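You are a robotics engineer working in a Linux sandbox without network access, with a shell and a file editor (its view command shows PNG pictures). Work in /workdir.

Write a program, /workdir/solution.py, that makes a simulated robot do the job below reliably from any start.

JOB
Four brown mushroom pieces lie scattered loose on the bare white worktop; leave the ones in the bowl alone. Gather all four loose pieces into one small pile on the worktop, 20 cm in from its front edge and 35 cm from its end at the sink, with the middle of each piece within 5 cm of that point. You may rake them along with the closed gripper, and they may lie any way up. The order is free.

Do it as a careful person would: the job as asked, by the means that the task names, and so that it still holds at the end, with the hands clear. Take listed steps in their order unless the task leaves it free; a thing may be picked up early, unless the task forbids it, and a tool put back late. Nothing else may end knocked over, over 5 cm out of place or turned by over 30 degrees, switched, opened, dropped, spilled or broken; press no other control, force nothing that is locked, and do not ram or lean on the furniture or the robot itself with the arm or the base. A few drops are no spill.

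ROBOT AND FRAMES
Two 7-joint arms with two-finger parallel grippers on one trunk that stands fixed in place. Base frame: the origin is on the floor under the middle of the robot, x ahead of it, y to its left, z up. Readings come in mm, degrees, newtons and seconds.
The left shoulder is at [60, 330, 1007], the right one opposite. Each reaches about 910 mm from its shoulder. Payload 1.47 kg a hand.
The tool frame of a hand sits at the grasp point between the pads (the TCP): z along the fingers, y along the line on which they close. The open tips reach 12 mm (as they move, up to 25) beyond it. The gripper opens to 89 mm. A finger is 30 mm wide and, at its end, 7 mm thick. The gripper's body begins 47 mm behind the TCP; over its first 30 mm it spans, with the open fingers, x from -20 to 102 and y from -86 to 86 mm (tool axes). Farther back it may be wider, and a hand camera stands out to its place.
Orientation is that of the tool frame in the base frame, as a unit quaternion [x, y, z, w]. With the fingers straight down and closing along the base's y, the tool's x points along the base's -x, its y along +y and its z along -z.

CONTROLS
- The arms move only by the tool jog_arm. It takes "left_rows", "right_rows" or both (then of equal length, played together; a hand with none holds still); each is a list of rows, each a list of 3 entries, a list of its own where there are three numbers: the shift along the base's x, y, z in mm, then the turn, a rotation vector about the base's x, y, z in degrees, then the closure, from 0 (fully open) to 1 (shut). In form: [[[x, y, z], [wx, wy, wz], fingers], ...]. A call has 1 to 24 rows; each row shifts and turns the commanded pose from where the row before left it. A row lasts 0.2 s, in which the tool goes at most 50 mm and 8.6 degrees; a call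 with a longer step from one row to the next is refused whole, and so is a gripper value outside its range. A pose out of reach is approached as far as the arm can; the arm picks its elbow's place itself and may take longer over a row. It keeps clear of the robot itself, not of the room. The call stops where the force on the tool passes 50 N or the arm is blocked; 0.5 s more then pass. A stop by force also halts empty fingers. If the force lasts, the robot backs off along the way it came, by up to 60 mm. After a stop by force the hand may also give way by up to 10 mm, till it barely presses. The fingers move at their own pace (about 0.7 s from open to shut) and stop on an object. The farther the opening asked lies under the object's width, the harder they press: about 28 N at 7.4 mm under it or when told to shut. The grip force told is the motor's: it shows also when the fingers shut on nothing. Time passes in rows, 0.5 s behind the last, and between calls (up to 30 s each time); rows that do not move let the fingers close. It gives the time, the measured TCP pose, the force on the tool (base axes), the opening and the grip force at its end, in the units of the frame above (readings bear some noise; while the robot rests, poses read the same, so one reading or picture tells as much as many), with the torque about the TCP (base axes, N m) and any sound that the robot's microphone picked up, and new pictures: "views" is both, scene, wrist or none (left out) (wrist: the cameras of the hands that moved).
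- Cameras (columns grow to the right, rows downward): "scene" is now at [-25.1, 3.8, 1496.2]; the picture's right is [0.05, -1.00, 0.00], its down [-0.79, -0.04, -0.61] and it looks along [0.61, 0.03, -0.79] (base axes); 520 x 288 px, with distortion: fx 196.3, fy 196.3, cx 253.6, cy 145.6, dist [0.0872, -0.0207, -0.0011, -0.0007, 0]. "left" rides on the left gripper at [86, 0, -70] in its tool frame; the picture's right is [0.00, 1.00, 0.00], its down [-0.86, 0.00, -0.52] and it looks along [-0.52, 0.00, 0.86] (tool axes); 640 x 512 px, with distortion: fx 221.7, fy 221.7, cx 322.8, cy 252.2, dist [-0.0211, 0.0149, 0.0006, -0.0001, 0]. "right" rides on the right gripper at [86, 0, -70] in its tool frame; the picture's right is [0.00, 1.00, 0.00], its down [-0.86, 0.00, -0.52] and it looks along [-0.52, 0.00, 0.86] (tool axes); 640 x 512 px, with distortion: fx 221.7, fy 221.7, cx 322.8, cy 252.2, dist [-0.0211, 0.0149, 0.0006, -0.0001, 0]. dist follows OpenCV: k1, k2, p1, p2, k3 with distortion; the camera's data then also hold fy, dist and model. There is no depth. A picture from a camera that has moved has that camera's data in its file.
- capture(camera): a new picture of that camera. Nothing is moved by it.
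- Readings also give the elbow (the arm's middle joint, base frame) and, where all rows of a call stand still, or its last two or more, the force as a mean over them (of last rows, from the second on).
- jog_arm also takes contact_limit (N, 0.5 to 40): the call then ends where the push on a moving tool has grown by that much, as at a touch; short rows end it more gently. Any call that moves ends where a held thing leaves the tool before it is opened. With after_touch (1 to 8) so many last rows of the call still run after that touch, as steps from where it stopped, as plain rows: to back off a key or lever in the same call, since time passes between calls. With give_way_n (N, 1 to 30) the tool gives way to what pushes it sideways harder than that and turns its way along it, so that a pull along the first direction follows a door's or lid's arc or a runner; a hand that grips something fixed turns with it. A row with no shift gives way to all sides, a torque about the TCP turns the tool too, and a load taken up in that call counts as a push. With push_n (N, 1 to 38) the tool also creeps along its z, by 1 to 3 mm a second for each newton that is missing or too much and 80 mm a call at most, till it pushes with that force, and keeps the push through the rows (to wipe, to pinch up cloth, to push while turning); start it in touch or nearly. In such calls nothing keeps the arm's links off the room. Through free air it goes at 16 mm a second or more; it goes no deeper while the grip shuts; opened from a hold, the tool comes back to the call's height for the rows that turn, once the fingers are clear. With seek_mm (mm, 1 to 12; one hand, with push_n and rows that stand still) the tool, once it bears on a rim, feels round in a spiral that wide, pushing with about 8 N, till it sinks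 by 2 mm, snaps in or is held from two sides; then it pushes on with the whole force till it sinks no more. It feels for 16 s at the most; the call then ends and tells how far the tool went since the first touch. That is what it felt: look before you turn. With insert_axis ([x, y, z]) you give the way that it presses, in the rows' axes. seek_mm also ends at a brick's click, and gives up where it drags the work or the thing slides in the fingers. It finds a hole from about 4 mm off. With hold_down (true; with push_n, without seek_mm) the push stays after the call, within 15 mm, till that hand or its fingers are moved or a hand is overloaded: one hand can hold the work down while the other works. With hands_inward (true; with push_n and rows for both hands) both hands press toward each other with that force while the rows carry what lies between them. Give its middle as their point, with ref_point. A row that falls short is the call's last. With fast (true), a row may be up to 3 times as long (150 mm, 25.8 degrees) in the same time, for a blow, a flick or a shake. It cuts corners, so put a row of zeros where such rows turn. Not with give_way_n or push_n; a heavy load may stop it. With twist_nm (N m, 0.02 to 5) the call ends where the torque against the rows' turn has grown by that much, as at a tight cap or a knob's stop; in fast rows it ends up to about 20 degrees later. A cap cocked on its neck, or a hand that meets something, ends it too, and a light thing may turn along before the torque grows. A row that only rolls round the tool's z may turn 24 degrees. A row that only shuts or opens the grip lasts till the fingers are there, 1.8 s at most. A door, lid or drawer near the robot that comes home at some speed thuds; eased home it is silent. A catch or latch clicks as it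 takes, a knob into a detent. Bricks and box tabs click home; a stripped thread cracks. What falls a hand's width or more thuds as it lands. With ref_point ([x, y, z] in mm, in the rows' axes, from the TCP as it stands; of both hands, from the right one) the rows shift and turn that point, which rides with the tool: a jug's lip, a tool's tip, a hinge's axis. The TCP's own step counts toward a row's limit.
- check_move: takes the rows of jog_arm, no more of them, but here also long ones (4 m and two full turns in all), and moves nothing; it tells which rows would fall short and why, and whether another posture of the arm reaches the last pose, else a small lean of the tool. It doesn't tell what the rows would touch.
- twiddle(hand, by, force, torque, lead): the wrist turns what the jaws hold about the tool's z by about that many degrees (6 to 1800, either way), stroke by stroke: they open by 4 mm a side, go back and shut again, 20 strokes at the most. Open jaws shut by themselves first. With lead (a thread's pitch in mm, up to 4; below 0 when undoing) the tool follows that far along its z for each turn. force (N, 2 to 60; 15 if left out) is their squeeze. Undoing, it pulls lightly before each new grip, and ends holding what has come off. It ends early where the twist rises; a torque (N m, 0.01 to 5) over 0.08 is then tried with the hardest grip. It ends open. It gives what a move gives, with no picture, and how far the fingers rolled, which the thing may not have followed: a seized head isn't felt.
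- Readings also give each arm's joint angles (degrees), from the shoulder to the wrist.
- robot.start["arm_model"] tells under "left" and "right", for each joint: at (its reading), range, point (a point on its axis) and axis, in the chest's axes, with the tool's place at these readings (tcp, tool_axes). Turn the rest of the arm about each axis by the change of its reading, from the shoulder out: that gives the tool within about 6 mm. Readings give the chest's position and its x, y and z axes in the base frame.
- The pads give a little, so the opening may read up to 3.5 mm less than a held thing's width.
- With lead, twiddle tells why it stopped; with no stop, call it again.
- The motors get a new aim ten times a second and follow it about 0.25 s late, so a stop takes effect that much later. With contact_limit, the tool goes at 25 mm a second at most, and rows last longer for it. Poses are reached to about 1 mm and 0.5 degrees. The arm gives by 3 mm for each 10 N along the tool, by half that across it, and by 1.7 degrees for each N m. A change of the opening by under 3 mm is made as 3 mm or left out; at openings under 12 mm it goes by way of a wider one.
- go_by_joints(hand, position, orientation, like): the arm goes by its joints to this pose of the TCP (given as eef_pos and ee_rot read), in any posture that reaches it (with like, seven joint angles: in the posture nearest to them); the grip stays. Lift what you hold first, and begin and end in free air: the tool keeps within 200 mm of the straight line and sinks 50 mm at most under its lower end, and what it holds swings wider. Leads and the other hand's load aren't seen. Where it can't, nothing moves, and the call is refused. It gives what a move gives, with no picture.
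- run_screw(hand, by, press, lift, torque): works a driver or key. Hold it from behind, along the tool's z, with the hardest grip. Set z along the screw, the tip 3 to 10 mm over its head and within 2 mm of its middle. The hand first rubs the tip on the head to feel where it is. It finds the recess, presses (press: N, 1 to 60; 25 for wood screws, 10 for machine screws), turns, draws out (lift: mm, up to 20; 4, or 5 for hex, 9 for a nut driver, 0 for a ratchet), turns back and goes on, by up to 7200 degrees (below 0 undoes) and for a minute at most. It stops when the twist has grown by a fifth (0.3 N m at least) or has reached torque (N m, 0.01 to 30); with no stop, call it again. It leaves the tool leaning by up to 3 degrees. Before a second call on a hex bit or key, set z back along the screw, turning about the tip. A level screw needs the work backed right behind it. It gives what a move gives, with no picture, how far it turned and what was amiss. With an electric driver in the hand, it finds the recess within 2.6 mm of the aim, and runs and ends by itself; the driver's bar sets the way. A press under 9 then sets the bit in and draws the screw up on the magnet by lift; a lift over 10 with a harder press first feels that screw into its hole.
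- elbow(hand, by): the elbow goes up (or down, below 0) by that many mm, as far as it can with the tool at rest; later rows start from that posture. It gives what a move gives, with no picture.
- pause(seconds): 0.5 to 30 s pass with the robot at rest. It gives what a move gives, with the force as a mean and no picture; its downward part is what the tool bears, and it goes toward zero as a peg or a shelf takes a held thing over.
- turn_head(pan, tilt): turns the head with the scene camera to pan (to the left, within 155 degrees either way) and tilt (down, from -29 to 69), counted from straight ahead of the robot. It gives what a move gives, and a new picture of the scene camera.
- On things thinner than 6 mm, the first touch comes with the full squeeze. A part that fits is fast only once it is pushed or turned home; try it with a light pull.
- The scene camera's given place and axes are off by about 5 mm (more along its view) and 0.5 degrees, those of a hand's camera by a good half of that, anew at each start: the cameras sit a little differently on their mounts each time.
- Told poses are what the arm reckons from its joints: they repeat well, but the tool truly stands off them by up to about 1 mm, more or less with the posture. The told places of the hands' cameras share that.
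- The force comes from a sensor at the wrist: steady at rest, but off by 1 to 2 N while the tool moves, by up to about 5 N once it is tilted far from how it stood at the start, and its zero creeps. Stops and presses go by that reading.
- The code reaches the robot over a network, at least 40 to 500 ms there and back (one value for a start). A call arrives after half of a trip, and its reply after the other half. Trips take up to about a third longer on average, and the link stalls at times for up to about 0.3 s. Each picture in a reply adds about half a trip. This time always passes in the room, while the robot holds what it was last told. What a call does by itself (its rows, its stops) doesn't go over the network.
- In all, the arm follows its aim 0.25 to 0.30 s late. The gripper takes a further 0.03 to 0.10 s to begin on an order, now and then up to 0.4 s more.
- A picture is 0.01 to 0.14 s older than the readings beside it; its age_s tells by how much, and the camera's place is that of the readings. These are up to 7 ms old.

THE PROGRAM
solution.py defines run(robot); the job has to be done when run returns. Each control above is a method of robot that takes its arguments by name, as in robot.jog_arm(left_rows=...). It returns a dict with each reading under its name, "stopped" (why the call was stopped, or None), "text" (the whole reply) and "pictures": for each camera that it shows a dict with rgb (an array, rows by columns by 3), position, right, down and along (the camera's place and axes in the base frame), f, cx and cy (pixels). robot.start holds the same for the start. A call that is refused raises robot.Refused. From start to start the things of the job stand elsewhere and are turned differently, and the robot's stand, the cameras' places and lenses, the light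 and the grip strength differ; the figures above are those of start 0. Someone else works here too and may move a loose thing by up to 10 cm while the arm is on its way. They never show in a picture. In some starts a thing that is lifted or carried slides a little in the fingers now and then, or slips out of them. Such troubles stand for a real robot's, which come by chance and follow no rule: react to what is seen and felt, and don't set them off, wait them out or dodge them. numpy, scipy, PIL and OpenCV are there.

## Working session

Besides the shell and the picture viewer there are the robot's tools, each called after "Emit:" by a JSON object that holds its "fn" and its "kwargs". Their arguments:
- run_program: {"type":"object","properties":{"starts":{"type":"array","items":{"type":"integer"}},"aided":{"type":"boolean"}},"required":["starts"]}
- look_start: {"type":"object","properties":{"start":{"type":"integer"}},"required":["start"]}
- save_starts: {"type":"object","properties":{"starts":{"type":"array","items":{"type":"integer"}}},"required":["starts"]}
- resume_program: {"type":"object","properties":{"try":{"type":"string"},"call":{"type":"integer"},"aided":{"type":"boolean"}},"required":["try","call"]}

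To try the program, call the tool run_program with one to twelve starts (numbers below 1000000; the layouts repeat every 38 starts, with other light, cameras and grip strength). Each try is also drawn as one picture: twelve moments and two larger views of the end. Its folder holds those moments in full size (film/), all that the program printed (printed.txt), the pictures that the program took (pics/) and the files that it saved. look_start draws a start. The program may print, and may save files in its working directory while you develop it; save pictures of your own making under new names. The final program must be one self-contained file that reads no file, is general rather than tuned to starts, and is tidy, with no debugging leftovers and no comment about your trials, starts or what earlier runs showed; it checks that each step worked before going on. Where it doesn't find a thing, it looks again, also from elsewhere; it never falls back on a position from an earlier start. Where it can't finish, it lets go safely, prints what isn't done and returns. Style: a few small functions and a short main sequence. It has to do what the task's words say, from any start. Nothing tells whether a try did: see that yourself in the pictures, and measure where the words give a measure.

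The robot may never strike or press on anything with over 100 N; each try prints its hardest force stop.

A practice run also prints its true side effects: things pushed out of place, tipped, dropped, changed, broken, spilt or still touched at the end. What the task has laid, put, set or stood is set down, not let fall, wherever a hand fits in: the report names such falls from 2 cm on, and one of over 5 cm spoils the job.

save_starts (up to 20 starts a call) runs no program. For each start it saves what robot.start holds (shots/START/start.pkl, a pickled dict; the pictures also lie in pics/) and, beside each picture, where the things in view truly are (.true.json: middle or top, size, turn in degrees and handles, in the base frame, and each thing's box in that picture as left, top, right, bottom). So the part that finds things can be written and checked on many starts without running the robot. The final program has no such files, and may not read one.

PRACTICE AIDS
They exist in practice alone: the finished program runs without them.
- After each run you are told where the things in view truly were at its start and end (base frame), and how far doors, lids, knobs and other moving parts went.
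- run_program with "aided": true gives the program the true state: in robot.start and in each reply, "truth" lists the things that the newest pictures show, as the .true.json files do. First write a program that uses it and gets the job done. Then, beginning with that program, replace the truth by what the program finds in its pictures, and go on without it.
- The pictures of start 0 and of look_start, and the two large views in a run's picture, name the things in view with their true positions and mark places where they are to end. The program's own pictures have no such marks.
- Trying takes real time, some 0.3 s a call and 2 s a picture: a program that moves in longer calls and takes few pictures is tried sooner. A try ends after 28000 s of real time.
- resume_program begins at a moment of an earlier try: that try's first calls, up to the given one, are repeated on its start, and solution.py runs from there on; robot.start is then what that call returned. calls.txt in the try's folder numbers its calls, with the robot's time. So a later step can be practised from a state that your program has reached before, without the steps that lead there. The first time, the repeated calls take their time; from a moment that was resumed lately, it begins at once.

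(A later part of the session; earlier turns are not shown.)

Emit:
{"fn": "run_program", "kwargs": {"starts": [2,4,5,6,7,9,10,11,12,14,15,16]}}

```text
start 2: the program ran to its end; ended at 206 s after 134 calls; force stops 0; side effects: none; picture: runs/009_start2/film.png
truly, at the start (base frame, mm): mushroom piece middle [523.0, 132.0, 856.0], turned -86.0 degrees; right worktop top [716.0, 46.0, 850.0], turned -86.0 degrees; mushroom piece middle [549.0, -138.0, 856.0], turned 162.0 degrees; mushroom piece middle [727.0, 120.0, 856.0], turned -148.0 degrees; mushroom piece middle [714.0, -147.0, 855.0], turned 108.0 degrees; trivet middle [705.0, 276.0, 859.0], turned -86.0 degrees
truly, at the end (base frame, mm): mushroom piece middle [582.0, 29.0, 856.0], turned -148.0 degrees; right worktop top [716.0, 46.0, 850.0], turned -86.0 degrees; mushroom piece middle [582.0, -4.0, 856.0], turned 113.0 degrees; mushroom piece middle [609.0, 23.0, 856.0], turned -154.0 degrees; mushroom piece middle [604.0, -2.0, 855.0], turned 127.0 degrees; trivet middle [705.0, 276.0, 859.0], turned -86.0 degrees
truly, parts that move: right food cupboard door turns from 0 (shut) to 108 (open) degrees: 0 at the start, 0 to 0 on the way, 0 at the end; left food cupboard door turns from 0 (shut) to 108 (open) degrees: 0 at the start, 0 to 0 on the way, 0 at the end
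[148.0, 200.0], 118, 169), ([184.0, 368.0], 145, 36), ([301.0, 185.0], 150, 212), ([333.0, 448.0], 95, 176)] True least 386
stroke right piece [148. 200.] way [0.27 0.96] end [192. 327.] lean 10 strain 0
   rear ahead -13.1 side 3.7 from start [-4.3 -1.9] [0.0, -0.2, 0.2]
touch -0.2
   rear ahead -15.9 side -0.2   [0.1, 0.1, 0.0]
   rear ahead -18.2 side -0.9   [0.2, -0.2, 0.2]
   rear ahead -17.7 side -0.8   [-0.1, -0.1, -0.1]
   rear ahead -19.1 side -1.6   [-0.1, 0.2, 0.3]
   rear ahead -19.0 side 0.9   [-0.1, -0.1, 0.4]
   rear ahead -19.3 side 0.5   [0.0, 0.1, 0.4]
   rear ahead -19.9 side 0.7   [0.0, 0.1, 0.4]
   rear ahead -20.0 side 1.3   [-0.1, -0.1, 0.3]
   rear ahead -19.5 side 2.3   [0.0, 0.1, 0.4]
   rear ahead -19.0 side 2.3   [-0.1, 0.0, 0.4]
survey t=110 [([185.0, 355.0], 296, 36), ([301.0, 185.0], 150, 212), ([333.0, 448.0], 94, 176)] True least 406
stroke right piece [301. 185.] way [-0.58  0.82] end [213. 330.] lean 10 strain 7
   rear ahead -25.0 side -3.0 from start [ 6.4 -3.7] [0.0, -0.3, 0.2]
touch -0.5
   rear ahead -15.9 side 0.3   [-0.2, -0.2, 0.4]
   rear ahead -21.9 side -0.6   [-0.3, -0.3, 0.4]
   rear ahead -21.2 side -0.9   [-0.3, -0.1, 0.2]
   rear ahead -20.7 side -0.5   [-0.3, -0.4, 0.3]
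   rear ahead -20.0 side -0.9   [-0.2, -0.1, 0.3]
   rear ahead -22.7 side -0.7   [-0.3, -0.2, 0.3]
   rear ahead -21.0 side -2.0   [-0.2, 0.0, 0.3]
   rear ahead -20.3 side -0.5   [-0.3, 0.1, 0.4]
   rear ahead -20.7 side -1.4   [0.0, 0.0, 0.2]
   rear ahead -21.8 side -1.6   [-0.1, 0.2, 0.3]
   rear ahead -21.1 side -1.6   [-0.2, 0.0, 0.4]
   rear ahead -21.5 side -2.0   [0.1, 0.0, 0.1]
   rear ahead -20.3 side 4.8   [0.0, -0.1, 0.2]
survey t=162 [([191.0, 352.0], 445, 36), ([333.0, 448.0], 94, 176)] True least 406
stroke left piece [333. 448.] way [-0.77 -0.64] end [219. 364.] lean 20 strain 0
   rear ahead -9.4 side 3.5 from start [ 1.5 -3.4] [0.3, 0.1, 0.9]
touch 0.1
   rear ahead -16.3 side 1.7   [0.2, 0.2, 0.8]
   rear ahead -13.2 side 0.8   [0.2, 0.4, 1.1]
   rear ahead -13.6 side 0.6   [0.6, 0.3, 0.9]
   rear ahead -12.7 side 1.2   [0.5, 0.0, 0.6]
   rear ahead -14.3 side 1.7   [0.4, 0.3, 0.3]
   rear ahead -13.4 side 1.3   [0.2, 0.1, 0.8]
   rear ahead -12.3 side 1.4   [0.5, 0.9, 1.0]
   rear ahead -12.6 side 2.1   [0.4, 0.3, 0.5]
   rear ahead -13.0 side 2.6   [0.3, 0.6, 0.4]
   rear ahead -13.4 side -0.6   [0.5, 0.5, 0.2]
survey t=205 [([193.0, 351.0], 563, 36)] True least 406
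Done: the four pieces lie in one pile at the goal.

start 4: the program ran to its end; ended at 200 s after 122 calls; force stops 0; side effects: none; picture: runs/009_start4/film.png
truly, at the start (base frame, mm): mushroom piece middle [500.0, 140.0, 856.0], turned -100.0 degrees; right worktop top [684.0, 31.0, 850.0], turned -92.0 degrees; mushroom piece middle [494.0, -118.0, 856.0], turned -133.0 degrees; mushroom piece middle [650.0, 104.0, 856.0], turned -7.0 degrees; mushroom piece middle [667.0, -130.0, 855.0], turned -93.0 degrees; trivet middle [698.0, 260.0, 859.0], turned -92.0 degrees
truly, at the end (base frame, mm): mushroom piece middle [550.0, 31.0, 856.0], turned -154.0 degrees; right worktop top [684.0, 31.0, 850.0], turned -92.0 degrees; mushroom piece middle [552.0, 6.0, 856.0], turned -141.0 degrees; mushroom piece middle [575.0, 27.0, 856.0], turned -28.0 degrees; mushroom piece middle [573.0, 5.0, 855.0], turned -96.0 degrees; trivet middle [698.0, 260.0, 859.0], turned -92.0 degrees
truly, parts that move: right food cupboard door turns from 0 (shut) to 108 (open) degrees: 0 at the start, 0 to 0 on the way, 0 at the end; left food cupboard door turns from 0 (shut) to 108 (open) degrees: 0 at the start, 0 to 0 on the way, 0 at the end
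4, -0.1]
   rear ahead -12.6 side -0.1   [0.2, 0.4, -0.1]
   rear ahead -11.6 side -1.0   [0.1, 0.3, -0.1]
   rear ahead -10.6 side -0.6   [0.2, 0.4, -0.1]
   rear ahead -11.3 side -2.7   [0.1, 0.3, -0.1]
   rear ahead -12.1 side -2.8   [0.3, 0.1, -0.9]
   rear ahead -12.9 side -2.6   [0.0, 0.5, -0.3]
survey t=68 [([130.0, 472.0], 120, 153), ([194.0, 332.0], 136, 32), ([279.0, 440.0], 85, 129), ([308.0, 209.0], 155, 193)] True least 382
stroke left piece [130. 472.] way [ 0.46 -0.89] end [188. 371.] lean 0 strain 0
   rear ahead -11.7 side 4.3 from start [4.3 1.1] [-0.4, 0.1, 0.2]
touch -0.1
   rear ahead -15.6 side 0.2   [0.0, 0.0, 0.1]
   rear ahead -15.5 side -2.4   [0.1, 0.1, 0.0]
   rear ahead -16.4 side -1.2   [0.1, 0.0, 0.1]
   rear ahead -16.4 side -0.3   [0.2, -0.4, 0.1]
   rear ahead -17.2 side -0.6   [0.4, 0.0, 0.2]
   rear ahead -17.1 side -0.2   [0.2, 0.1, 0.1]
   rear ahead -17.9 side -0.6   [0.4, 0.1, 0.0]
   rear ahead -16.9 side -0.4   [0.2, 0.0, 0.1]
survey t=112 [([188.0, 362.0], 140, 30), ([194.0, 332.0], 136, 32), ([279.0, 441.0], 86, 129), ([308.0, 209.0], 150, 193)] True least 397
stroke left piece [279. 441.] way [-0.69 -0.73] end [216. 368.] lean 10 strain 0
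   rear ahead -10.0 side 4.5 from start [ 4.1 -2.1] [0.3, -0.1, 0.3]
touch 0.0
   rear ahead -14.8 side 0.1   [0.0, 0.0, 0.2]
   rear ahead -12.4 side 0.8   [-0.1, 0.0, -0.1]
   rear ahead -12.8 side 0.5   [-0.1, 0.0, 0.2]
   rear ahead -13.3 side 0.4   [0.0, 0.0, 0.1]
   rear ahead -12.3 side 0.6   [-0.1, 0.0, 0.2]
   rear ahead -11.4 side 1.1   [-0.1, -0.1, 0.2]
   rear ahead -13.2 side -3.0   [0.1, 0.0, 0.2]
survey t=149 [([194.0, 353.0], 427, 32), ([308.0, 208.0], 156, 193)] True least 410
stroke right piece [308. 208.] way [-0.57  0.82] end [215. 331.] lean 10 strain 0
   rear ahead -12.0 side -2.4 from start [0.1 4.1] [0.3, 0.1, 0.0]
touch 0.3
   rear ahead -13.6 side 0.3   [0.2, 0.0, 0.1]
   rear ahead -14.1 side -0.6   [0.2, 0.0, 0.0]
   rear ahead -15.7 side 0.6   [0.1, 0.0, 0.1]
   rear ahead -15.6 side -0.1   [0.2, 0.0, -0.1]
   rear ahead -14.9 side 0.0   [0.1, 0.1, -0.1]
   rear ahead -14.8 side -0.2   [0.5, -0.6, -0.2]
   rear ahead -14.8 side 0.2   [0.1, -0.1, 0.0]
   rear ahead -14.1 side -0.3   [0.1, -0.1, -0.1]
   rear ahead -14.0 side 0.3   [0.1, 0.1, -0.1]
   rear ahead -14.4 side 0.3   [-0.1, 0.2, 0.1]
   rear ahead -15.0 side -0.9   [0.4, -0.2, -0.2]
survey t=199 [([196.0, 348.0], 516, 32)] True least 410
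Done: the four pieces lie in one pile at the goal.

start 5: the program ran to its end; ended at 223 s after 124 calls; force stops 0; side effects: none; picture: runs/009_start5/film.png
truly, at the start (base frame, mm): mushroom piece middle [513.0, 195.0, 856.0], turned 55.0 degrees; right worktop top [693.0, 97.0, 850.0], turned -87.0 degrees; mushroom piece middle [509.0, -70.0, 856.0], turned 179.0 degrees; mushroom piece middle [633.0, 185.0, 856.0], turned -168.0 degrees; mushroom piece middle [679.0, -82.0, 855.0], turned -92.0 degrees; trivet middle [684.0, 327.0, 859.0], turned -87.0 degrees
truly, at the end (base frame, mm): mushroom piece middle [561.0, 83.0, 856.0], turned 28.0 degrees; right worktop top [693.0, 97.0, 850.0], turned -87.0 degrees; mushroom piece middle [562.0, 60.0, 856.0], turned -143.0 degrees; mushroom piece middle [586.0, 81.0, 856.0], turned 161.0 degrees; mushroom piece middle [583.0, 58.0, 855.0], turned -99.0 degrees; trivet middle [684.0, 327.0, 859.0], turned -87.0 degrees
truly, parts that move: right food cupboard door turns from 0 (shut) to 108 (open) degrees: 0 at the start, 0 to 0 on the way, 0 at the end; left food cupboard door turns from 0 (shut) to 108 (open) degrees: 0 at the start, 0 to 0 on the way, 0 at the end
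rear ahead -14.3 side 0.4   [0.3, -0.1, 0.1]
   rear ahead -13.3 side -0.5   [0.2, -0.3, -0.1]
   rear ahead -13.2 side 0.0   [0.1, -0.3, 0.0]
   rear ahead -13.1 side -0.3   [0.1, -0.3, 0.2]
survey t=73 [([125.0, 215.0], 121, 167), ([190.0, 371.0], 153, 34), ([261.0, 464.0], 98, 140), ([291.0, 197.0], 166, 194)] True least 414
stroke left piece [261. 464.] way [-0.42 -0.91] end [211. 371.] lean 0 strain 0
   rear ahead -10.1 side 3.6 from start [ 3.2 -1.6] [0.1, 0.0, 0.5]
touch -1.1
   rear ahead -12.0 side -0.2   [0.3, -0.3, 0.2]
   rear ahead -11.0 side -0.2   [0.2, -0.4, 0.1]
   rear ahead -11.9 side -1.0   [0.3, -0.2, 0.0]
   rear ahead -11.9 side -0.5   [0.1, -0.6, 0.2]
   rear ahead -11.7 side -0.2   [0.2, -0.4, 0.2]
   rear ahead -12.5 side 0.4   [0.1, -0.5, 0.1]
   rear ahead -11.5 side -2.1   [0.2, -0.4, -0.1]
   rear ahead -11.4 side -3.3   [0.1, -0.5, -0.1]
survey t=118 [([125.0, 215.0], 121, 167), ([195.0, 366.0], 265, 35), ([291.0, 197.0], 167, 194)] True least 430
stroke right piece [125. 215.] way [0.43 0.9 ] end [188. 329.] lean 10 strain 0
   rear ahead -6.7 side -1.7 from start [3.9 4.1] [-0.3, 0.1, -0.3]
touch 0.6
   rear ahead -12.9 side -0.5   [-0.2, 0.1, -0.6]
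   rear ahead -11.9 side -0.4   [-0.5, 0.1, -0.6]
   rear ahead -11.9 side -0.5   [-0.4, 0.1, -0.2]
   rear ahead -11.8 side -0.8   [-0.4, -0.1, -0.4]
   rear ahead -11.7 side -0.8   [-0.5, 0.0, -0.1]
   rear ahead -12.5 side -1.3   [-0.4, 0.3, -0.3]
   rear ahead -11.5 side -0.8   [-0.3, 0.2, -0.3]
   rear ahead -12.3 side -0.8   [-0.4, 0.1, -0.2]
   rear ahead -13.0 side -1.5   [-0.6, 0.1, -0.5]
survey t=168 [([194.0, 357.0], 440, 35), ([291.0, 197.0], 176, 194)] True least 430
stroke right piece [291. 197.] way [-0.56  0.83] end [212. 329.] lean 10 strain 2
   rear ahead -15.5 side -2.5 from start [1.7 1.8] [-0.4, 0.1, 0.2]
touch -0.1
   rear ahead -15.3 side -0.5   [-0.4, 0.2, -0.4]
   rear ahead -15.2 side 0.3   [-0.1, 0.2, -0.3]
   rear ahead -15.2 side -0.5   [-0.3, 0.5, -0.7]
   rear ahead -17.3 side 0.5   [-0.3, 0.2, -0.3]
   rear ahead -16.1 side -0.1   [-0.7, 0.4, -0.4]
   rear ahead -14.9 side -0.1   [-0.1, 0.2, -0.1]
   rear ahead -15.3 side 0.3   [-0.5, -0.1, -0.5]
   rear ahead -15.8 side 0.4   [-0.1, 0.4, -0.5]
   rear ahead -15.7 side 0.1   [-0.2, 0.3, -0.2]
   rear ahead -14.5 side 0.4   [-0.4, 0.3, -0.3]
   rear ahead -14.4 side -0.4   [-0.2, 0.5, -0.1]
survey t=222 [([193.0, 350.0], 508, 35)] True least 430
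Done: the four pieces lie in one pile at the goal.

start 6: the program ran to its end; ended at 182 s after 132 calls; force stops 0; side effects: none; picture: runs/009_start6/film.png
truly, at the start (base frame, mm): mushroom piece middle [421.0, 179.0, 856.0], turned -174.0 degrees; right worktop top [648.0, 60.0, 850.0], turned -87.0 degrees; mushroom piece middle [460.0, -120.0, 856.0], turned -87.0 degrees; mushroom piece middle [606.0, 153.0, 856.0], turned -22.0 degrees; mushroom piece middle [639.0, -92.0, 855.0], turned -63.0 degrees; trivet middle [641.0, 290.0, 859.0], turned -87.0 degrees
truly, at the end (base frame, mm): mushroom piece middle [517.0, 48.0, 856.0], turned -147.0 degrees; right worktop top [648.0, 60.0, 850.0], turned -87.0 degrees; mushroom piece middle [517.0, 25.0, 856.0], turned -32.0 degrees; mushroom piece middle [542.0, 48.0, 856.0], turned -33.0 degrees; mushroom piece middle [541.0, 26.0, 855.0], turned -87.0 degrees; trivet middle [641.0, 290.0, 859.0], turned -87.0 degrees
truly, parts that move: right food cupboard door turns from 0 (shut) to 108 (open) degrees: 0 at the start, 0 to 0 on the way, 0 at the end; left food cupboard door turns from 0 (shut) to 108 (open) degrees: 0 at the start, 0 to 0 on the way, 0 at the end
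rear ahead -19.6 side 0.2   [0.2, -0.1, 0.2]
   rear ahead -18.8 side 0.1   [0.1, -0.2, 0.0]
   rear ahead -18.8 side 0.3   [-0.2, -0.2, 0.2]
   rear ahead -19.6 side 0.3   [0.0, -0.2, 0.3]
survey t=66 [([120.0, 199.0], 122, 185), ([190.0, 364.0], 151, 28), ([280.0, 463.0], 98, 147), ([302.0, 215.0], 152, 186)] True least 381
stroke right piece [120. 199.] way [0.42 0.91] end [189. 329.] lean 0 strain 0
   rear ahead -15.6 side -1.6 from start [ 0.7 -2.3] [0.1, 0.0, 0.5]
touch -0.5
   rear ahead -13.7 side 0.3   [0.0, -0.1, 0.4]
   rear ahead -16.3 side 1.1   [-0.2, 0.0, 0.3]
   rear ahead -15.2 side 3.1   [-0.2, -0.1, 0.5]
   rear ahead -15.9 side 1.1   [0.0, 0.2, 0.2]
   rear ahead -15.8 side 0.1   [-0.4, -0.1, 0.3]
   rear ahead -16.6 side 0.9   [-0.1, -0.1, 0.4]
   rear ahead -16.5 side 0.6   [0.0, 0.0, 0.6]
   rear ahead -15.5 side 0.7   [0.1, -0.1, 0.5]
   rear ahead -14.5 side 1.4   [0.1, 0.1, 0.5]
   rear ahead -14.4 side 1.3   [0.1, 0.2, 0.4]
   rear ahead -16.1 side 1.7   [0.1, 0.1, 0.3]
survey t=109 [([191.0, 351.0], 311, 28), ([279.0, 463.0], 95, 147), ([302.0, 217.0], 143, 181)] True least 418
stroke left piece [279. 463.] way [-0.53 -0.85] end [214. 370.] lean 0 strain 0
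   rear ahead -11.0 side 1.1 from start [1.8 0.8] [-0.1, 0.4, 0.5]
touch 0.2
   rear ahead -13.7 side -0.3   [0.1, 0.0, -0.1]
   rear ahead -15.3 side 0.3   [-0.6, 0.0, -0.1]
   rear ahead -15.2 side -0.5   [-0.2, 0.0, 0.0]
   rear ahead -16.1 side 0.7   [-0.1, 0.0, 0.3]
   rear ahead -14.9 side 0.0   [-0.2, 0.1, 0.6]
   rear ahead -15.5 side -0.5   [-0.1, -0.2, 0.1]
   rear ahead -15.4 side 0.2   [-0.2, -0.2, 0.0]
   rear ahead -16.3 side -2.6   [0.1, -0.1, 0.3]
survey t=142 [([195.0, 353.0], 420, 30), ([302.0, 217.0], 143, 181)] True least 418
stroke right piece [302. 217.] way [-0.65  0.76] end [215. 331.] lean 10 strain 0
   rear ahead -12.0 side 0.7 from start [-1.2  0.4] [-0.2, -0.2, -0.1]
touch -0.4
   rear ahead -14.6 side 0.7   [0.0, 0.1, 0.3]
   rear ahead -17.6 side -0.2   [0.0, -0.1, 0.3]
   rear ahead -19.7 side 0.6   [0.0, 0.1, 0.5]
   rear ahead -17.3 side -0.2   [0.1, 0.2, 0.4]
   rear ahead -17.4 side 0.7   [0.2, 0.2, 0.0]
   rear ahead -18.0 side 0.2   [0.0, 0.3, 0.4]
   rear ahead -18.4 side 0.6   [0.2, 0.3, 0.2]
   rear ahead -18.6 side 0.3   [0.2, 0.2, 0.0]
   rear ahead -17.9 side 1.2   [0.2, 0.3, 0.2]
   rear ahead -19.3 side 1.6   [0.2, 0.2, 0.1]
survey t=182 [([197.0, 350.0], 547, 31)] True least 418
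Done: the four pieces lie in one pile at the goal.

start 7: the program ran to its end; ended at 169 s after 124 calls; force stops 0; side effects: none; picture: runs/009_start7/film.png
truly, at the start (base frame, mm): mushroom piece middle [484.0, 82.0, 856.0], turned -94.0 degrees; right worktop top [675.0, -25.0, 850.0], turned -96.0 degrees; mushroom piece middle [451.0, -156.0, 856.0], turned -139.0 degrees; mushroom piece middle [659.0, 20.0, 856.0], turned -151.0 degrees; mushroom piece middle [649.0, -194.0, 855.0], turned -169.0 degrees; trivet middle [706.0, 203.0, 859.0], turned -96.0 degrees
truly, at the end (base frame, mm): mushroom piece middle [542.0, -19.0, 856.0], turned -150.0 degrees; right worktop top [675.0, -25.0, 850.0], turned -96.0 degrees; mushroom piece middle [541.0, -39.0, 856.0], turned -150.0 degrees; mushroom piece middle [569.0, -27.0, 856.0], turned -168.0 degrees; mushroom piece middle [564.0, -48.0, 855.0], turned -175.0 degrees; trivet middle [706.0, 203.0, 859.0], turned -96.0 degrees
truly, parts that move: right food cupboard door turns from 0 (shut) to 108 (open) degrees: 0 at the start, 0 to 0 on the way, 0 at the end; left food cupboard door turns from 0 (shut) to 108 (open) degrees: 0 at the start, 0 to 0 on the way, 0 at the end
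 -17.8 side -0.4   [0.2, 0.4, 0.3]
   rear ahead -16.9 side 1.2   [0.0, 0.5, 0.3]
   rear ahead -18.5 side 1.3   [-0.1, -0.2, 0.7]
   rear ahead -18.9 side 0.2   [0.2, 0.4, 0.4]
   rear ahead -19.3 side 1.1   [0.2, 0.3, 0.6]
   rear ahead -19.7 side 1.9   [0.0, 0.1, 0.7]
   rear ahead -17.3 side 1.3   [0.4, 0.2, 0.4]
survey t=62 [([116.0, 459.0], 117, 151), ([195.0, 339.0], 117, 27), ([310.0, 205.0], 156, 197), ([294.0, 417.0], 97, 127)] True least 386
stroke left piece [116. 459.] way [ 0.52 -0.85] end [185. 369.] lean 0 strain 0
   rear ahead -14.9 side 0.6 from start [-0.4  1.8] [0.0, 0.1, 0.1]
touch -0.1
   rear ahead -14.1 side -0.1   [-0.1, -0.1, -0.2]
   rear ahead -17.4 side -1.4   [0.2, -0.1, -0.5]
   rear ahead -17.6 side -3.1   [0.2, -0.1, -0.3]
   rear ahead -18.9 side -0.8   [-0.1, 0.1, -0.1]
   rear ahead -18.4 side -0.7   [0.0, 0.0, -0.3]
   rear ahead -17.6 side -0.5   [-0.2, 0.0, -0.1]
   rear ahead -18.2 side -0.6   [-0.2, 0.0, -0.1]
   rear ahead -18.1 side -0.7   [-0.2, 0.0, -0.1]
survey t=98 [([189.0, 355.0], 281, 31), ([310.0, 205.0], 158, 197), ([294.0, 417.0], 94, 126)] True least 390
stroke right piece [310. 205.] way [-0.51  0.86] end [214. 331.] lean 10 strain 0
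   rear ahead -17.0 side 1.8 from start [-0.3 -3. ] [0.1, 0.4, 0.1]
touch -0.1
   rear ahead -15.4 side -1.2   [0.0, 0.5, -0.2]
   rear ahead -19.8 side -0.3   [0.3, 0.7, -0.1]
   rear ahead -20.7 side 0.2   [0.3, 0.5, -0.1]
   rear ahead -21.3 side 0.2   [0.0, 0.5, -0.6]
   rear ahead -22.2 side 0.4   [0.6, 0.3, -0.1]
   rear ahead -20.3 side 0.6   [0.0, 0.8, -0.3]
   rear ahead -20.9 side 0.6   [-0.1, 0.4, -0.2]
   rear ahead -20.8 side 0.1   [0.1, 0.5, -0.4]
   rear ahead -19.6 side -0.0   [0.2, 0.6, -0.1]
   rear ahead -22.2 side 0.2   [0.1, 0.5, -0.1]
   rear ahead -20.4 side 0.9   [0.4, 0.6, 0.2]
survey t=137 [([193.0, 350.0], 415, 32), ([294.0, 416.0], 94, 126)] True least 390
stroke left piece [294. 416.] way [-0.88 -0.48] end [220. 364.] lean 10 strain 8
   rear ahead -13.7 side 2.4 from start [ 4.2 -0.4] [0.4, 0.2, 0.1]
touch 0.0
   rear ahead -13.0 side -0.1   [0.1, 0.0, 0.2]
   rear ahead -15.6 side -0.5   [0.5, 0.1, 0.1]
   rear ahead -15.8 side 0.6   [0.4, 0.0, 0.3]
   rear ahead -16.3 side -0.8   [0.2, 0.2, -0.1]
   rear ahead -16.1 side 0.5   [0.2, 0.1, 0.2]
   rear ahead -16.3 side 0.2   [0.6, 0.3, 0.1]
   rear ahead -15.9 side 1.5   [0.1, 0.2, 0.2]
survey t=169 [([195.0, 355.0], 502, 35)] True least 390
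Done: the four pieces lie in one pile at the goal.

start 9: the program ran to its end; ended at 198 s after 140 calls; force stops 0; side effects: none; picture: runs/009_start9/film.png
truly, at the start (base frame, mm): mushroom piece middle [461.0, 194.0, 856.0], turned -168.0 degrees; right worktop top [650.0, 68.0, 850.0], turned -88.0 degrees; mushroom piece middle [456.0, -107.0, 856.0], turned -89.0 degrees; mushroom piece middle [666.0, 168.0, 856.0], turned 84.0 degrees; mushroom piece middle [677.0, -74.0, 855.0], turned -107.0 degrees; trivet middle [649.0, 298.0, 859.0], turned -88.0 degrees
truly, at the end (base frame, mm): mushroom piece middle [524.0, 58.0, 856.0], turned -155.0 degrees; right worktop top [650.0, 68.0, 850.0], turned -88.0 degrees; mushroom piece middle [520.0, 31.0, 856.0], turned -37.0 degrees; mushroom piece middle [547.0, 54.0, 856.0], turned 123.0 degrees; mushroom piece middle [542.0, 32.0, 855.0], turned -79.0 degrees; trivet middle [649.0, 298.0, 859.0], turned -88.0 degrees
truly, parts that move: right food cupboard door turns from 0 (shut) to 108 (open) degrees: 0 at the start, 0 to 0 on the way, 0 at the end; left food cupboard door turns from 0 (shut) to 108 (open) degrees: 0 at the start, 0 to 0 on the way, 0 at the end; right ring key slides from 0 (shut) to 2 (open) mm: -0 at the start, -0 to -0 on the way, -0 at the end
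 ([341.0, 474.0], 103, 201), ([342.0, 228.0], 162, 202)] True least 394
stroke right piece [123. 202.] way [0.44 0.9 ] end [189. 329.] lean 0 strain 0
   rear ahead -19.9 side 1.1 from start [-3.7 -5.1] [0.3, 0.0, -0.2]
touch -0.1
   rear ahead -13.8 side 0.7   [-0.3, 0.3, 0.3]
   rear ahead -21.7 side 1.9   [0.1, 0.1, 0.0]
   rear ahead -21.6 side 2.1   [-0.1, 0.3, 0.3]
   rear ahead -22.4 side 2.3   [0.0, 0.2, 0.0]
   rear ahead -22.3 side 1.5   [-0.1, 0.2, 0.3]
   rear ahead -21.3 side 0.8   [0.0, 0.5, 0.3]
   rear ahead -21.3 side 1.1   [0.0, 0.2, 0.0]
   rear ahead -21.1 side 1.7   [-0.2, 0.3, 0.2]
   rear ahead -21.9 side 1.6   [-0.2, 0.5, 0.0]
   rear ahead -23.6 side 3.1   [-0.1, 0.1, 0.1]
   rear ahead -21.7 side 2.8   [-0.1, 0.8, -0.1]
survey t=111 [([190.0, 353.0], 313, 30), ([341.0, 474.0], 103, 201), ([342.0, 228.0], 161, 202)] True least 426
stroke left piece [341. 474.] way [-0.74 -0.68] end [218. 366.] lean 20 strain 0
   rear ahead -4.9 side -0.4 from start [-6.5 -5.5] [-0.5, -0.5, 0.5]
touch 0.3
   rear ahead -12.0 side 0.0   [-0.9, -0.7, 0.1]
   rear ahead -13.8 side 0.6   [-0.5, -0.6, 0.3]
   rear ahead -14.3 side 2.0   [-0.6, -0.5, -0.1]
   rear ahead -16.4 side 1.1   [-0.8, -0.4, -0.1]
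   rear ahead -13.8 side 1.3   [-1.0, -0.3, 0.1]
   rear ahead -14.2 side 1.0   [-0.5, -0.3, 0.5]
   rear ahead -14.6 side 1.7   [-0.5, -0.3, 0.3]
   rear ahead -13.8 side 1.9   [-0.7, -0.2, 0.1]
   rear ahead -15.5 side 1.8   [-0.6, -0.5, 0.0]
   rear ahead -14.6 side 2.3   [-0.6, -0.2, -0.2]
   rear ahead -15.0 side -1.6   [-0.8, -0.5, 0.0]
survey t=153 [([196.0, 354.0], 407, 29), ([341.0, 229.0], 160, 202)] True least 426
stroke right piece [341. 229.] way [-0.77  0.63] end [218. 334.] lean 20 strain 7
   rear ahead -17.4 side -1.3 from start [ 2.2 -0.2] [0.1, 0.1, -0.3]
touch 0.4
   rear ahead -16.4 side 0.6   [0.2, -0.1, 0.3]
   rear ahead -24.9 side 0.4   [-0.1, 0.3, 0.1]
   rear ahead -25.3 side 0.6   [-0.1, 0.1, -0.2]
   rear ahead -25.7 side 0.8   [0.0, 0.4, 0.1]
   rear ahead -25.8 side 0.1   [0.2, 0.6, -0.2]
   rear ahead -25.2 side -0.6   [0.3, 0.3, 0.1]
   rear ahead -25.5 side -0.2   [0.0, 0.4, 0.0]
   rear ahead -25.6 side -0.2   [0.0, 0.4, 0.0]
   rear ahead -25.7 side -0.4   [0.3, 0.0, -0.1]
   rear ahead -25.4 side 0.2   [-0.2, 0.3, 0.1]
   rear ahead 5.9 side -4.1   [0.0, 0.3, -0.2]
   rear ahead -25.9 side 2.1   [0.2, 0.4, 0.1]
survey t=198 [([203.0, 352.0], 557, 33)] True least 426
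Done: the four pieces lie in one pile at the goal.

start 10: the program ran to its end; ended at 203 s after 118 calls; force stops 0; side effects: none; picture: runs/009_start10/film.png
truly, at the start (base frame, mm): mushroom piece middle [487.0, 149.0, 856.0], turned -35.0 degrees; right worktop top [710.0, 88.0, 850.0], turned -85.0 degrees; mushroom piece middle [522.0, -48.0, 856.0], turned -52.0 degrees; mushroom piece middle [649.0, 144.0, 856.0], turned -134.0 degrees; mushroom piece middle [702.0, -63.0, 855.0], turned -117.0 degrees; trivet middle [697.0, 317.0, 859.0], turned -85.0 degrees
truly, at the end (base frame, mm): mushroom piece middle [581.0, 64.0, 856.0], turned -29.0 degrees; right worktop top [710.0, 88.0, 850.0], turned -85.0 degrees; mushroom piece middle [583.0, 43.0, 856.0], turned -42.0 degrees; mushroom piece middle [603.0, 71.0, 856.0], turned -137.0 degrees; mushroom piece middle [606.0, 48.0, 855.0], turned -88.0 degrees; trivet middle [697.0, 317.0, 859.0], turned -85.0 degrees
truly, parts that move: right food cupboard door turns from 0 (shut) to 108 (open) degrees: 0 at the start, 0 to 0 on the way, 0 at the end; left food cupboard door turns from 0 (shut) to 108 (open) degrees: 0 at the start, 0 to 0 on the way, 0 at the end
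.1, 0.3]
   rear ahead -15.1 side -0.3   [-0.1, 0.2, 0.3]
   rear ahead -15.5 side 0.5   [-0.4, 0.2, 0.6]
   rear ahead -14.5 side 0.2   [-0.3, 0.0, 0.0]
   rear ahead -14.9 side -0.7   [-0.2, 0.2, 0.1]
   rear ahead -15.3 side -0.2   [-0.4, 0.0, 0.2]
   rear ahead -14.3 side -0.1   [-0.1, 0.2, 0.3]
   rear ahead -16.1 side -0.4   [-0.2, 0.1, 0.1]
   rear ahead -15.0 side -0.1   [-0.1, 0.1, 0.2]
survey t=72 [([118.0, 248.0], 125, 141), ([193.0, 365.0], 119, 32), ([258.0, 438.0], 90, 115), ([297.0, 220.0], 133, 174)] True least 370
stroke right piece [118. 248.] way [0.57 0.82] end [185. 331.] lean 10 strain 0
   rear ahead -7.0 side 0.3 from start [1.3 2.5] [-0.2, -0.3, 0.3]
touch 0.6
   rear ahead -12.0 side 0.0   [-0.6, -0.1, -0.1]
   rear ahead -12.6 side 1.3   [-0.6, 0.0, 0.3]
   rear ahead -13.2 side -0.0   [-0.3, 0.0, -0.1]
   rear ahead -11.4 side -0.0   [-0.3, 0.0, 0.2]
   rear ahead -12.9 side 0.6   [-0.5, 0.0, 0.3]
   rear ahead -13.3 side -0.0   [-0.4, -0.2, 0.0]
   rear ahead -12.1 side 0.2   [-0.6, -0.1, -0.2]
   rear ahead -12.6 side 1.5   [-0.4, -0.2, -0.3]
survey t=117 [([190.0, 345.0], 293, 30), ([258.0, 438.0], 91, 115), ([297.0, 221.0], 130, 174)] True least 374
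stroke left piece [258. 438.] way [-0.48 -0.88] end [213. 370.] lean 10 strain 0
   rear ahead -7.8 side 4.9 from start [ 3.5 -3.7] [-0.1, -0.1, 0.2]
touch -1.0
   rear ahead -10.2 side 0.8   [-0.2, 0.0, 0.2]
   rear ahead -11.5 side 0.5   [-0.4, 0.3, 0.2]
   rear ahead -11.8 side 0.8   [0.0, 0.0, 0.3]
   rear ahead -12.4 side 1.0   [0.0, -0.1, -0.1]
   rear ahead -12.9 side 0.6   [-0.3, -0.2, 0.0]
   rear ahead -12.2 side -0.2   [-0.3, -0.2, 0.3]
survey t=154 [([194.0, 358.0], 349, 32), ([297.0, 220.0], 133, 174)] True least 374
stroke right piece [297. 220.] way [-0.66  0.75] end [214. 331.] lean 20 strain 0
   rear ahead -10.9 side -0.7 from start [-0.3  1.5] [-0.7, 0.2, 0.2]
touch -0.3
   rear ahead -13.3 side 0.4   [-0.7, 0.5, -0.5]
   rear ahead -14.1 side 0.6   [-0.8, 0.4, -0.3]
   rear ahead -14.5 side 1.0   [-0.5, 0.6, -0.1]
   rear ahead -17.7 side 0.9   [-0.9, 0.4, -0.3]
   rear ahead -16.7 side -0.5   [-1.0, 0.5, -0.5]
   rear ahead -16.9 side -0.0   [-0.7, 0.4, 0.0]
   rear ahead -16.0 side -1.0   [-1.0, 0.4, -0.3]
   rear ahead -16.4 side -0.0   [-0.5, 0.5, -0.1]
   rear ahead -16.8 side -0.8   [-0.7, -0.2, 0.1]
   rear ahead -15.6 side 3.8   [-0.9, 0.3, -0.4]
survey t=202 [([197.0, 356.0], 487, 36)] True least 374
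Done: the four pieces lie in one pile at the goal.

start 11: the program ran to its end; ended at 219 s after 136 calls; force stops 0; side effects: none; picture: runs/009_start11/film.png
truly, at the start (base frame, mm): mushroom piece middle [455.0, 206.0, 856.0], turned 14.0 degrees; right worktop top [647.0, 19.0, 850.0], turned -92.0 degrees; mushroom piece middle [459.0, -130.0, 856.0], turned 77.0 degrees; mushroom piece middle [667.0, 109.0, 856.0], turned -88.0 degrees; mushroom piece middle [619.0, -124.0, 855.0], turned -19.0 degrees; trivet middle [659.0, 249.0, 859.0], turned -92.0 degrees
truly, at the end (base frame, mm): mushroom piece middle [525.0, 21.0, 856.0], turned 31.0 degrees; right worktop top [647.0, 19.0, 850.0], turned -92.0 degrees; mushroom piece middle [517.0, -8.0, 856.0], turned 112.0 degrees; mushroom piece middle [546.0, 11.0, 856.0], turned -49.0 degrees; mushroom piece middle [541.0, -10.0, 855.0], turned -82.0 degrees; trivet middle [659.0, 249.0, 859.0], turned -92.0 degrees
truly, parts that move: left food cupboard door turns from 0 (shut) to 108 (open) degrees: 0 at the start, 0 to 0 on the way, 0 at the end; right food cupboard door turns from 0 (shut) to 108 (open) degrees: 0 at the start, 0 to 0 on the way, 0 at the end; right ring key slides from 0 (shut) to 2 (open) mm: -0 at the start, -0 to -0 on the way, -0 at the end
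 -1.4   [-0.2, 0.3, 0.0]
   rear ahead -17.2 side -0.5   [-0.2, 0.1, 0.1]
   rear ahead -18.0 side -0.6   [0.0, 0.2, 0.2]
   rear ahead -17.1 side -0.6   [0.0, -0.1, 0.1]
survey t=80 [([136.0, 214.0], 128, 165), ([195.0, 369.0], 145, 31), ([295.0, 225.0], 132, 172), ([331.0, 463.0], 103, 183)] True least 371
stroke right piece [136. 214.] way [0.45 0.89] end [190. 328.] lean 0 strain 0
   rear ahead -16.4 side 1.2 from start [-1.9 -1.1] [0.1, 0.3, -0.2]
touch -0.1
   rear ahead -13.8 side -0.5   [0.0, 0.2, -0.3]
   rear ahead -16.4 side 1.7   [0.2, 0.5, -0.1]
   rear ahead -17.2 side 1.7   [0.0, 0.2, -0.4]
   rear ahead -17.1 side 1.0   [0.1, 0.3, -0.2]
   rear ahead -17.9 side 0.8   [0.3, 0.4, -0.4]
   rear ahead -16.9 side 1.5   [-0.1, 0.3, -0.3]
   rear ahead -17.7 side 1.4   [-0.2, 0.4, -0.2]
   rear ahead -17.6 side 1.8   [0.1, 0.4, -0.3]
   rear ahead -16.6 side 2.4   [-0.1, 0.1, -0.3]
survey t=126 [([193.0, 356.0], 281, 31), ([295.0, 225.0], 128, 172), ([331.0, 463.0], 104, 184)] True least 406
stroke right piece [295. 225.] way [-0.58  0.82] end [215. 331.] lean 10 strain 0
   rear ahead -16.1 side 1.1 from start [ 0. -2.] [-0.2, 0.3, 0.3]
touch -0.4
   rear ahead -12.0 side 0.3   [-0.1, 0.0, -0.1]
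   rear ahead -16.4 side -0.2   [-0.3, 0.3, -0.2]
   rear ahead -16.3 side -1.4   [0.1, 0.4, -0.4]
   rear ahead -16.3 side -2.3   [-0.2, 0.2, -0.5]
   rear ahead -17.9 side -2.2   [0.0, 0.4, -0.2]
   rear ahead -17.8 side -1.7   [0.0, 0.4, -0.3]
   rear ahead -18.2 side -1.7   [0.0, 0.5, -0.2]
   rear ahead -21.0 side -1.8   [-0.1, 0.2, -0.3]
   rear ahead -20.2 side -2.0   [0.1, 0.4, -0.5]
   rear ahead -20.2 side 1.7   [0.2, 0.2, -0.3]
survey t=172 [([199.0, 347.0], 439, 29), ([331.0, 463.0], 104, 184)] True least 406
stroke left piece [331. 463.] way [-0.78 -0.62] end [218. 366.] lean 10 strain 5
   rear ahead -12.4 side 1.6 from start [ 2.2 -0.3] [0.3, 0.0, 0.7]
touch -0.0
   rear ahead -12.0 side -0.3   [0.1, 0.1, 0.0]
   rear ahead -15.5 side 1.7   [0.0, -0.3, 0.1]
   rear ahead -14.6 side 1.0   [0.0, -0.4, 0.0]
   rear ahead -16.3 side 1.2   [0.0, -0.2, 0.1]
   rear ahead -16.7 side 1.2   [0.1, -0.1, 0.1]
   rear ahead -15.8 side 1.6   [0.1, 0.0, 0.0]
   rear ahead -16.2 side 1.3   [0.1, -0.2, 0.0]
   rear ahead -16.2 side 1.1   [0.0, 0.0, -0.2]
   rear ahead -16.6 side 1.4   [0.1, -0.1, -0.1]
   rear ahead -16.7 side 0.7   [0.2, -0.1, 0.1]
survey t=218 [([202.0, 349.0], 542, 30)] True least 406
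Done: the four pieces lie in one pile at the goal.

start 12: the program ran to its end; ended at 231 s after 148 calls; force stops 0; side effects: none; picture: runs/009_start12/film.png
truly, at the start (base frame, mm): mushroom piece middle [482.0, 130.0, 856.0], turned -19.0 degrees; right worktop top [662.0, -38.0, 850.0], turned -92.0 degrees; mushroom piece middle [473.0, -185.0, 856.0], turned -148.0 degrees; mushroom piece middle [630.0, 70.0, 856.0], turned 55.0 degrees; mushroom piece middle [593.0, -207.0, 855.0], turned 91.0 degrees; trivet middle [675.0, 191.0, 859.0], turned -92.0 degrees
truly, at the end (base frame, mm): mushroom piece middle [533.0, -53.0, 856.0], turned -8.0 degrees; right worktop top [662.0, -38.0, 850.0], turned -92.0 degrees; mushroom piece middle [523.0, -73.0, 856.0], turned -169.0 degrees; mushroom piece middle [546.0, -39.0, 856.0], turned 55.0 degrees; mushroom piece middle [551.0, -69.0, 855.0], turned 91.0 degrees; trivet middle [675.0, 191.0, 859.0], turned -92.0 degrees
truly, parts that move: right food cupboard door turns from 0 (shut) to 108 (open) degrees: 0 at the start, 0 to 0 on the way, 0 at the end; left food cupboard door turns from 0 (shut) to 108 (open) degrees: 0 at the start, 0 to 0 on the way, 0 at the end; right ring key slides from 0 (shut) to 2 (open) mm: -0 at the start, -0 to -0 on the way, -0 at the end
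.1]
   rear ahead -12.2 side 2.3   [-0.3, 0.0, -0.5]
   rear ahead -13.0 side 2.1   [-0.2, 0.2, -0.6]
   rear ahead -13.1 side 0.4   [-0.6, 0.0, -0.3]
   rear ahead -13.3 side 0.4   [-0.5, 0.2, -0.5]
   rear ahead -12.8 side 0.6   [-0.5, 0.2, -0.1]
   rear ahead -13.1 side -0.4   [-0.2, 0.1, -0.3]
   rear ahead -13.3 side 0.9   [-0.2, 0.3, -0.3]
   rear ahead -13.5 side 0.3   [-0.1, 0.2, -0.4]
   rear ahead -13.0 side 0.7   [-0.2, 0.2, -0.4]
   rear ahead -12.6 side 0.7   [-0.3, 0.1, -0.5]
   rear ahead -12.8 side 0.6   [-0.2, 0.2, -0.3]
survey t=118 [([190.0, 358.0], 288, 34), ([254.0, 198.0], 111, 175), ([277.0, 481.0], 93, 162)] True least 356
stroke right piece [254. 198.] way [-0.31  0.95] end [208. 327.] lean 0 strain 0
   rear ahead -12.9 side -1.2 from start [1. 1.] [-0.6, -0.3, -0.2]
touch -0.2
   rear ahead -12.6 side 0.1   [-0.5, -0.2, 0.0]
   rear ahead -13.4 side -0.1   [-0.4, 0.0, 0.1]
   rear ahead -13.0 side -0.2   [-0.4, -0.1, 0.0]
   rear ahead -13.8 side -0.3   [-0.4, 0.0, 0.1]
   rear ahead -14.0 side -0.4   [-0.2, 0.0, 0.1]
   rear ahead -14.8 side -0.2   [-0.5, -0.2, -0.3]
   rear ahead -13.1 side -1.3   [-0.4, -0.3, -0.1]
   rear ahead -13.3 side -0.5   [-0.3, -0.4, 0.1]
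   rear ahead -13.5 side -0.8   [-0.2, -0.4, -0.2]
   rear ahead -12.4 side 1.8   [-0.5, -0.1, -0.1]
survey t=162 [([191.0, 358.0], 404, 34), ([277.0, 481.0], 93, 162)] True least 356
stroke left piece [277. 481.] way [-0.99 -0.13] end [220. 471.] lean 10 strain 0
   rear ahead -14.6 side 3.5 from start [ 4.1 -2.9] [-0.9, 0.6, -0.1]
touch 0.1
   rear ahead -13.7 side 0.8   [-0.5, 0.5, -0.8]
   rear ahead -13.3 side 2.3   [-0.2, 0.1, -0.3]
   rear ahead -12.9 side 3.1   [-0.2, 0.6, -0.7]
   rear ahead -15.1 side 3.2   [-0.3, 0.1, -0.6]
   rear ahead -14.9 side 4.2   [-0.3, 0.4, -0.6]
survey t=192 [([194.0, 347.0], 397, 33), ([209.0, 468.0], 90, 128)] True least 356
stroke left piece [209. 468.] way [-0.11 -0.99] end [202. 374.] lean 0 strain 1
   rear ahead -6.5 side 4.8 from start [ 4.4 -4.3] [-0.9, 0.3, -0.9]
touch -0.4
   rear ahead -12.0 side 0.6   [-0.4, -0.1, -0.7]
   rear ahead -10.1 side 0.0   [-0.2, 0.2, -0.7]
   rear ahead -11.5 side -0.8   [-0.2, 0.2, -0.4]
   rear ahead -11.4 side -1.2   [-0.2, 0.3, -0.6]
   rear ahead -11.3 side 0.5   [-0.2, 0.1, -0.8]
   rear ahead -11.4 side 0.6   [-0.4, -0.1, -0.6]
   rear ahead -9.3 side -3.8   [-0.5, 0.0, -0.8]
survey t=230 [([192.0, 342.0], 466, 42)] True least 356
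Done: the four pieces lie in one pile at the goal.

start 14: the program ran to its end; ended at 243 s after 156 calls; force stops 0; side effects: none; picture: runs/009_start14/film.png
truly, at the start (base frame, mm): mushroom piece middle [509.0, 122.0, 856.0], turned -55.0 degrees; right worktop top [719.0, -38.0, 850.0], turned -93.0 degrees; mushroom piece middle [475.0, -214.0, 856.0], turned -146.0 degrees; mushroom piece middle [684.0, 63.0, 856.0], turned -27.0 degrees; mushroom piece middle [690.0, -220.0, 855.0], turned -168.0 degrees
truly, at the end (base frame, mm): mushroom piece middle [599.0, -40.0, 856.0], turned -46.0 degrees; right worktop top [719.0, -38.0, 850.0], turned -93.0 degrees; mushroom piece middle [583.0, -57.0, 856.0], turned -161.0 degrees; mushroom piece middle [615.0, -33.0, 856.0], turned 19.0 degrees; mushroom piece middle [608.0, -64.0, 855.0], turned -179.0 degrees; trivet middle [736.0, 191.0, 859.0], turned -93.0 degrees
truly, parts that move: right food cupboard door turns from 0 (shut) to 108 (open) degrees: 0 at the start, 0 to 0 on the way, 0 at the end; left food cupboard door turns from 0 (shut) to 108 (open) degrees: 0 at the start, 0 to 0 on the way, 0 at the end; right ring key slides from 0 (shut) to 2 (open) mm: -0 at the start, -0 to -0 on the way, -0 at the end
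 -0.6   [0.7, 0.2, 0.2]
   rear ahead -12.8 side 0.8   [0.4, -0.2, 0.0]
   rear ahead -12.7 side 0.3   [0.6, 0.0, -0.1]
   rear ahead -12.6 side 0.4   [0.3, 0.0, -0.4]
   rear ahead -12.5 side 0.5   [0.7, -0.4, 0.0]
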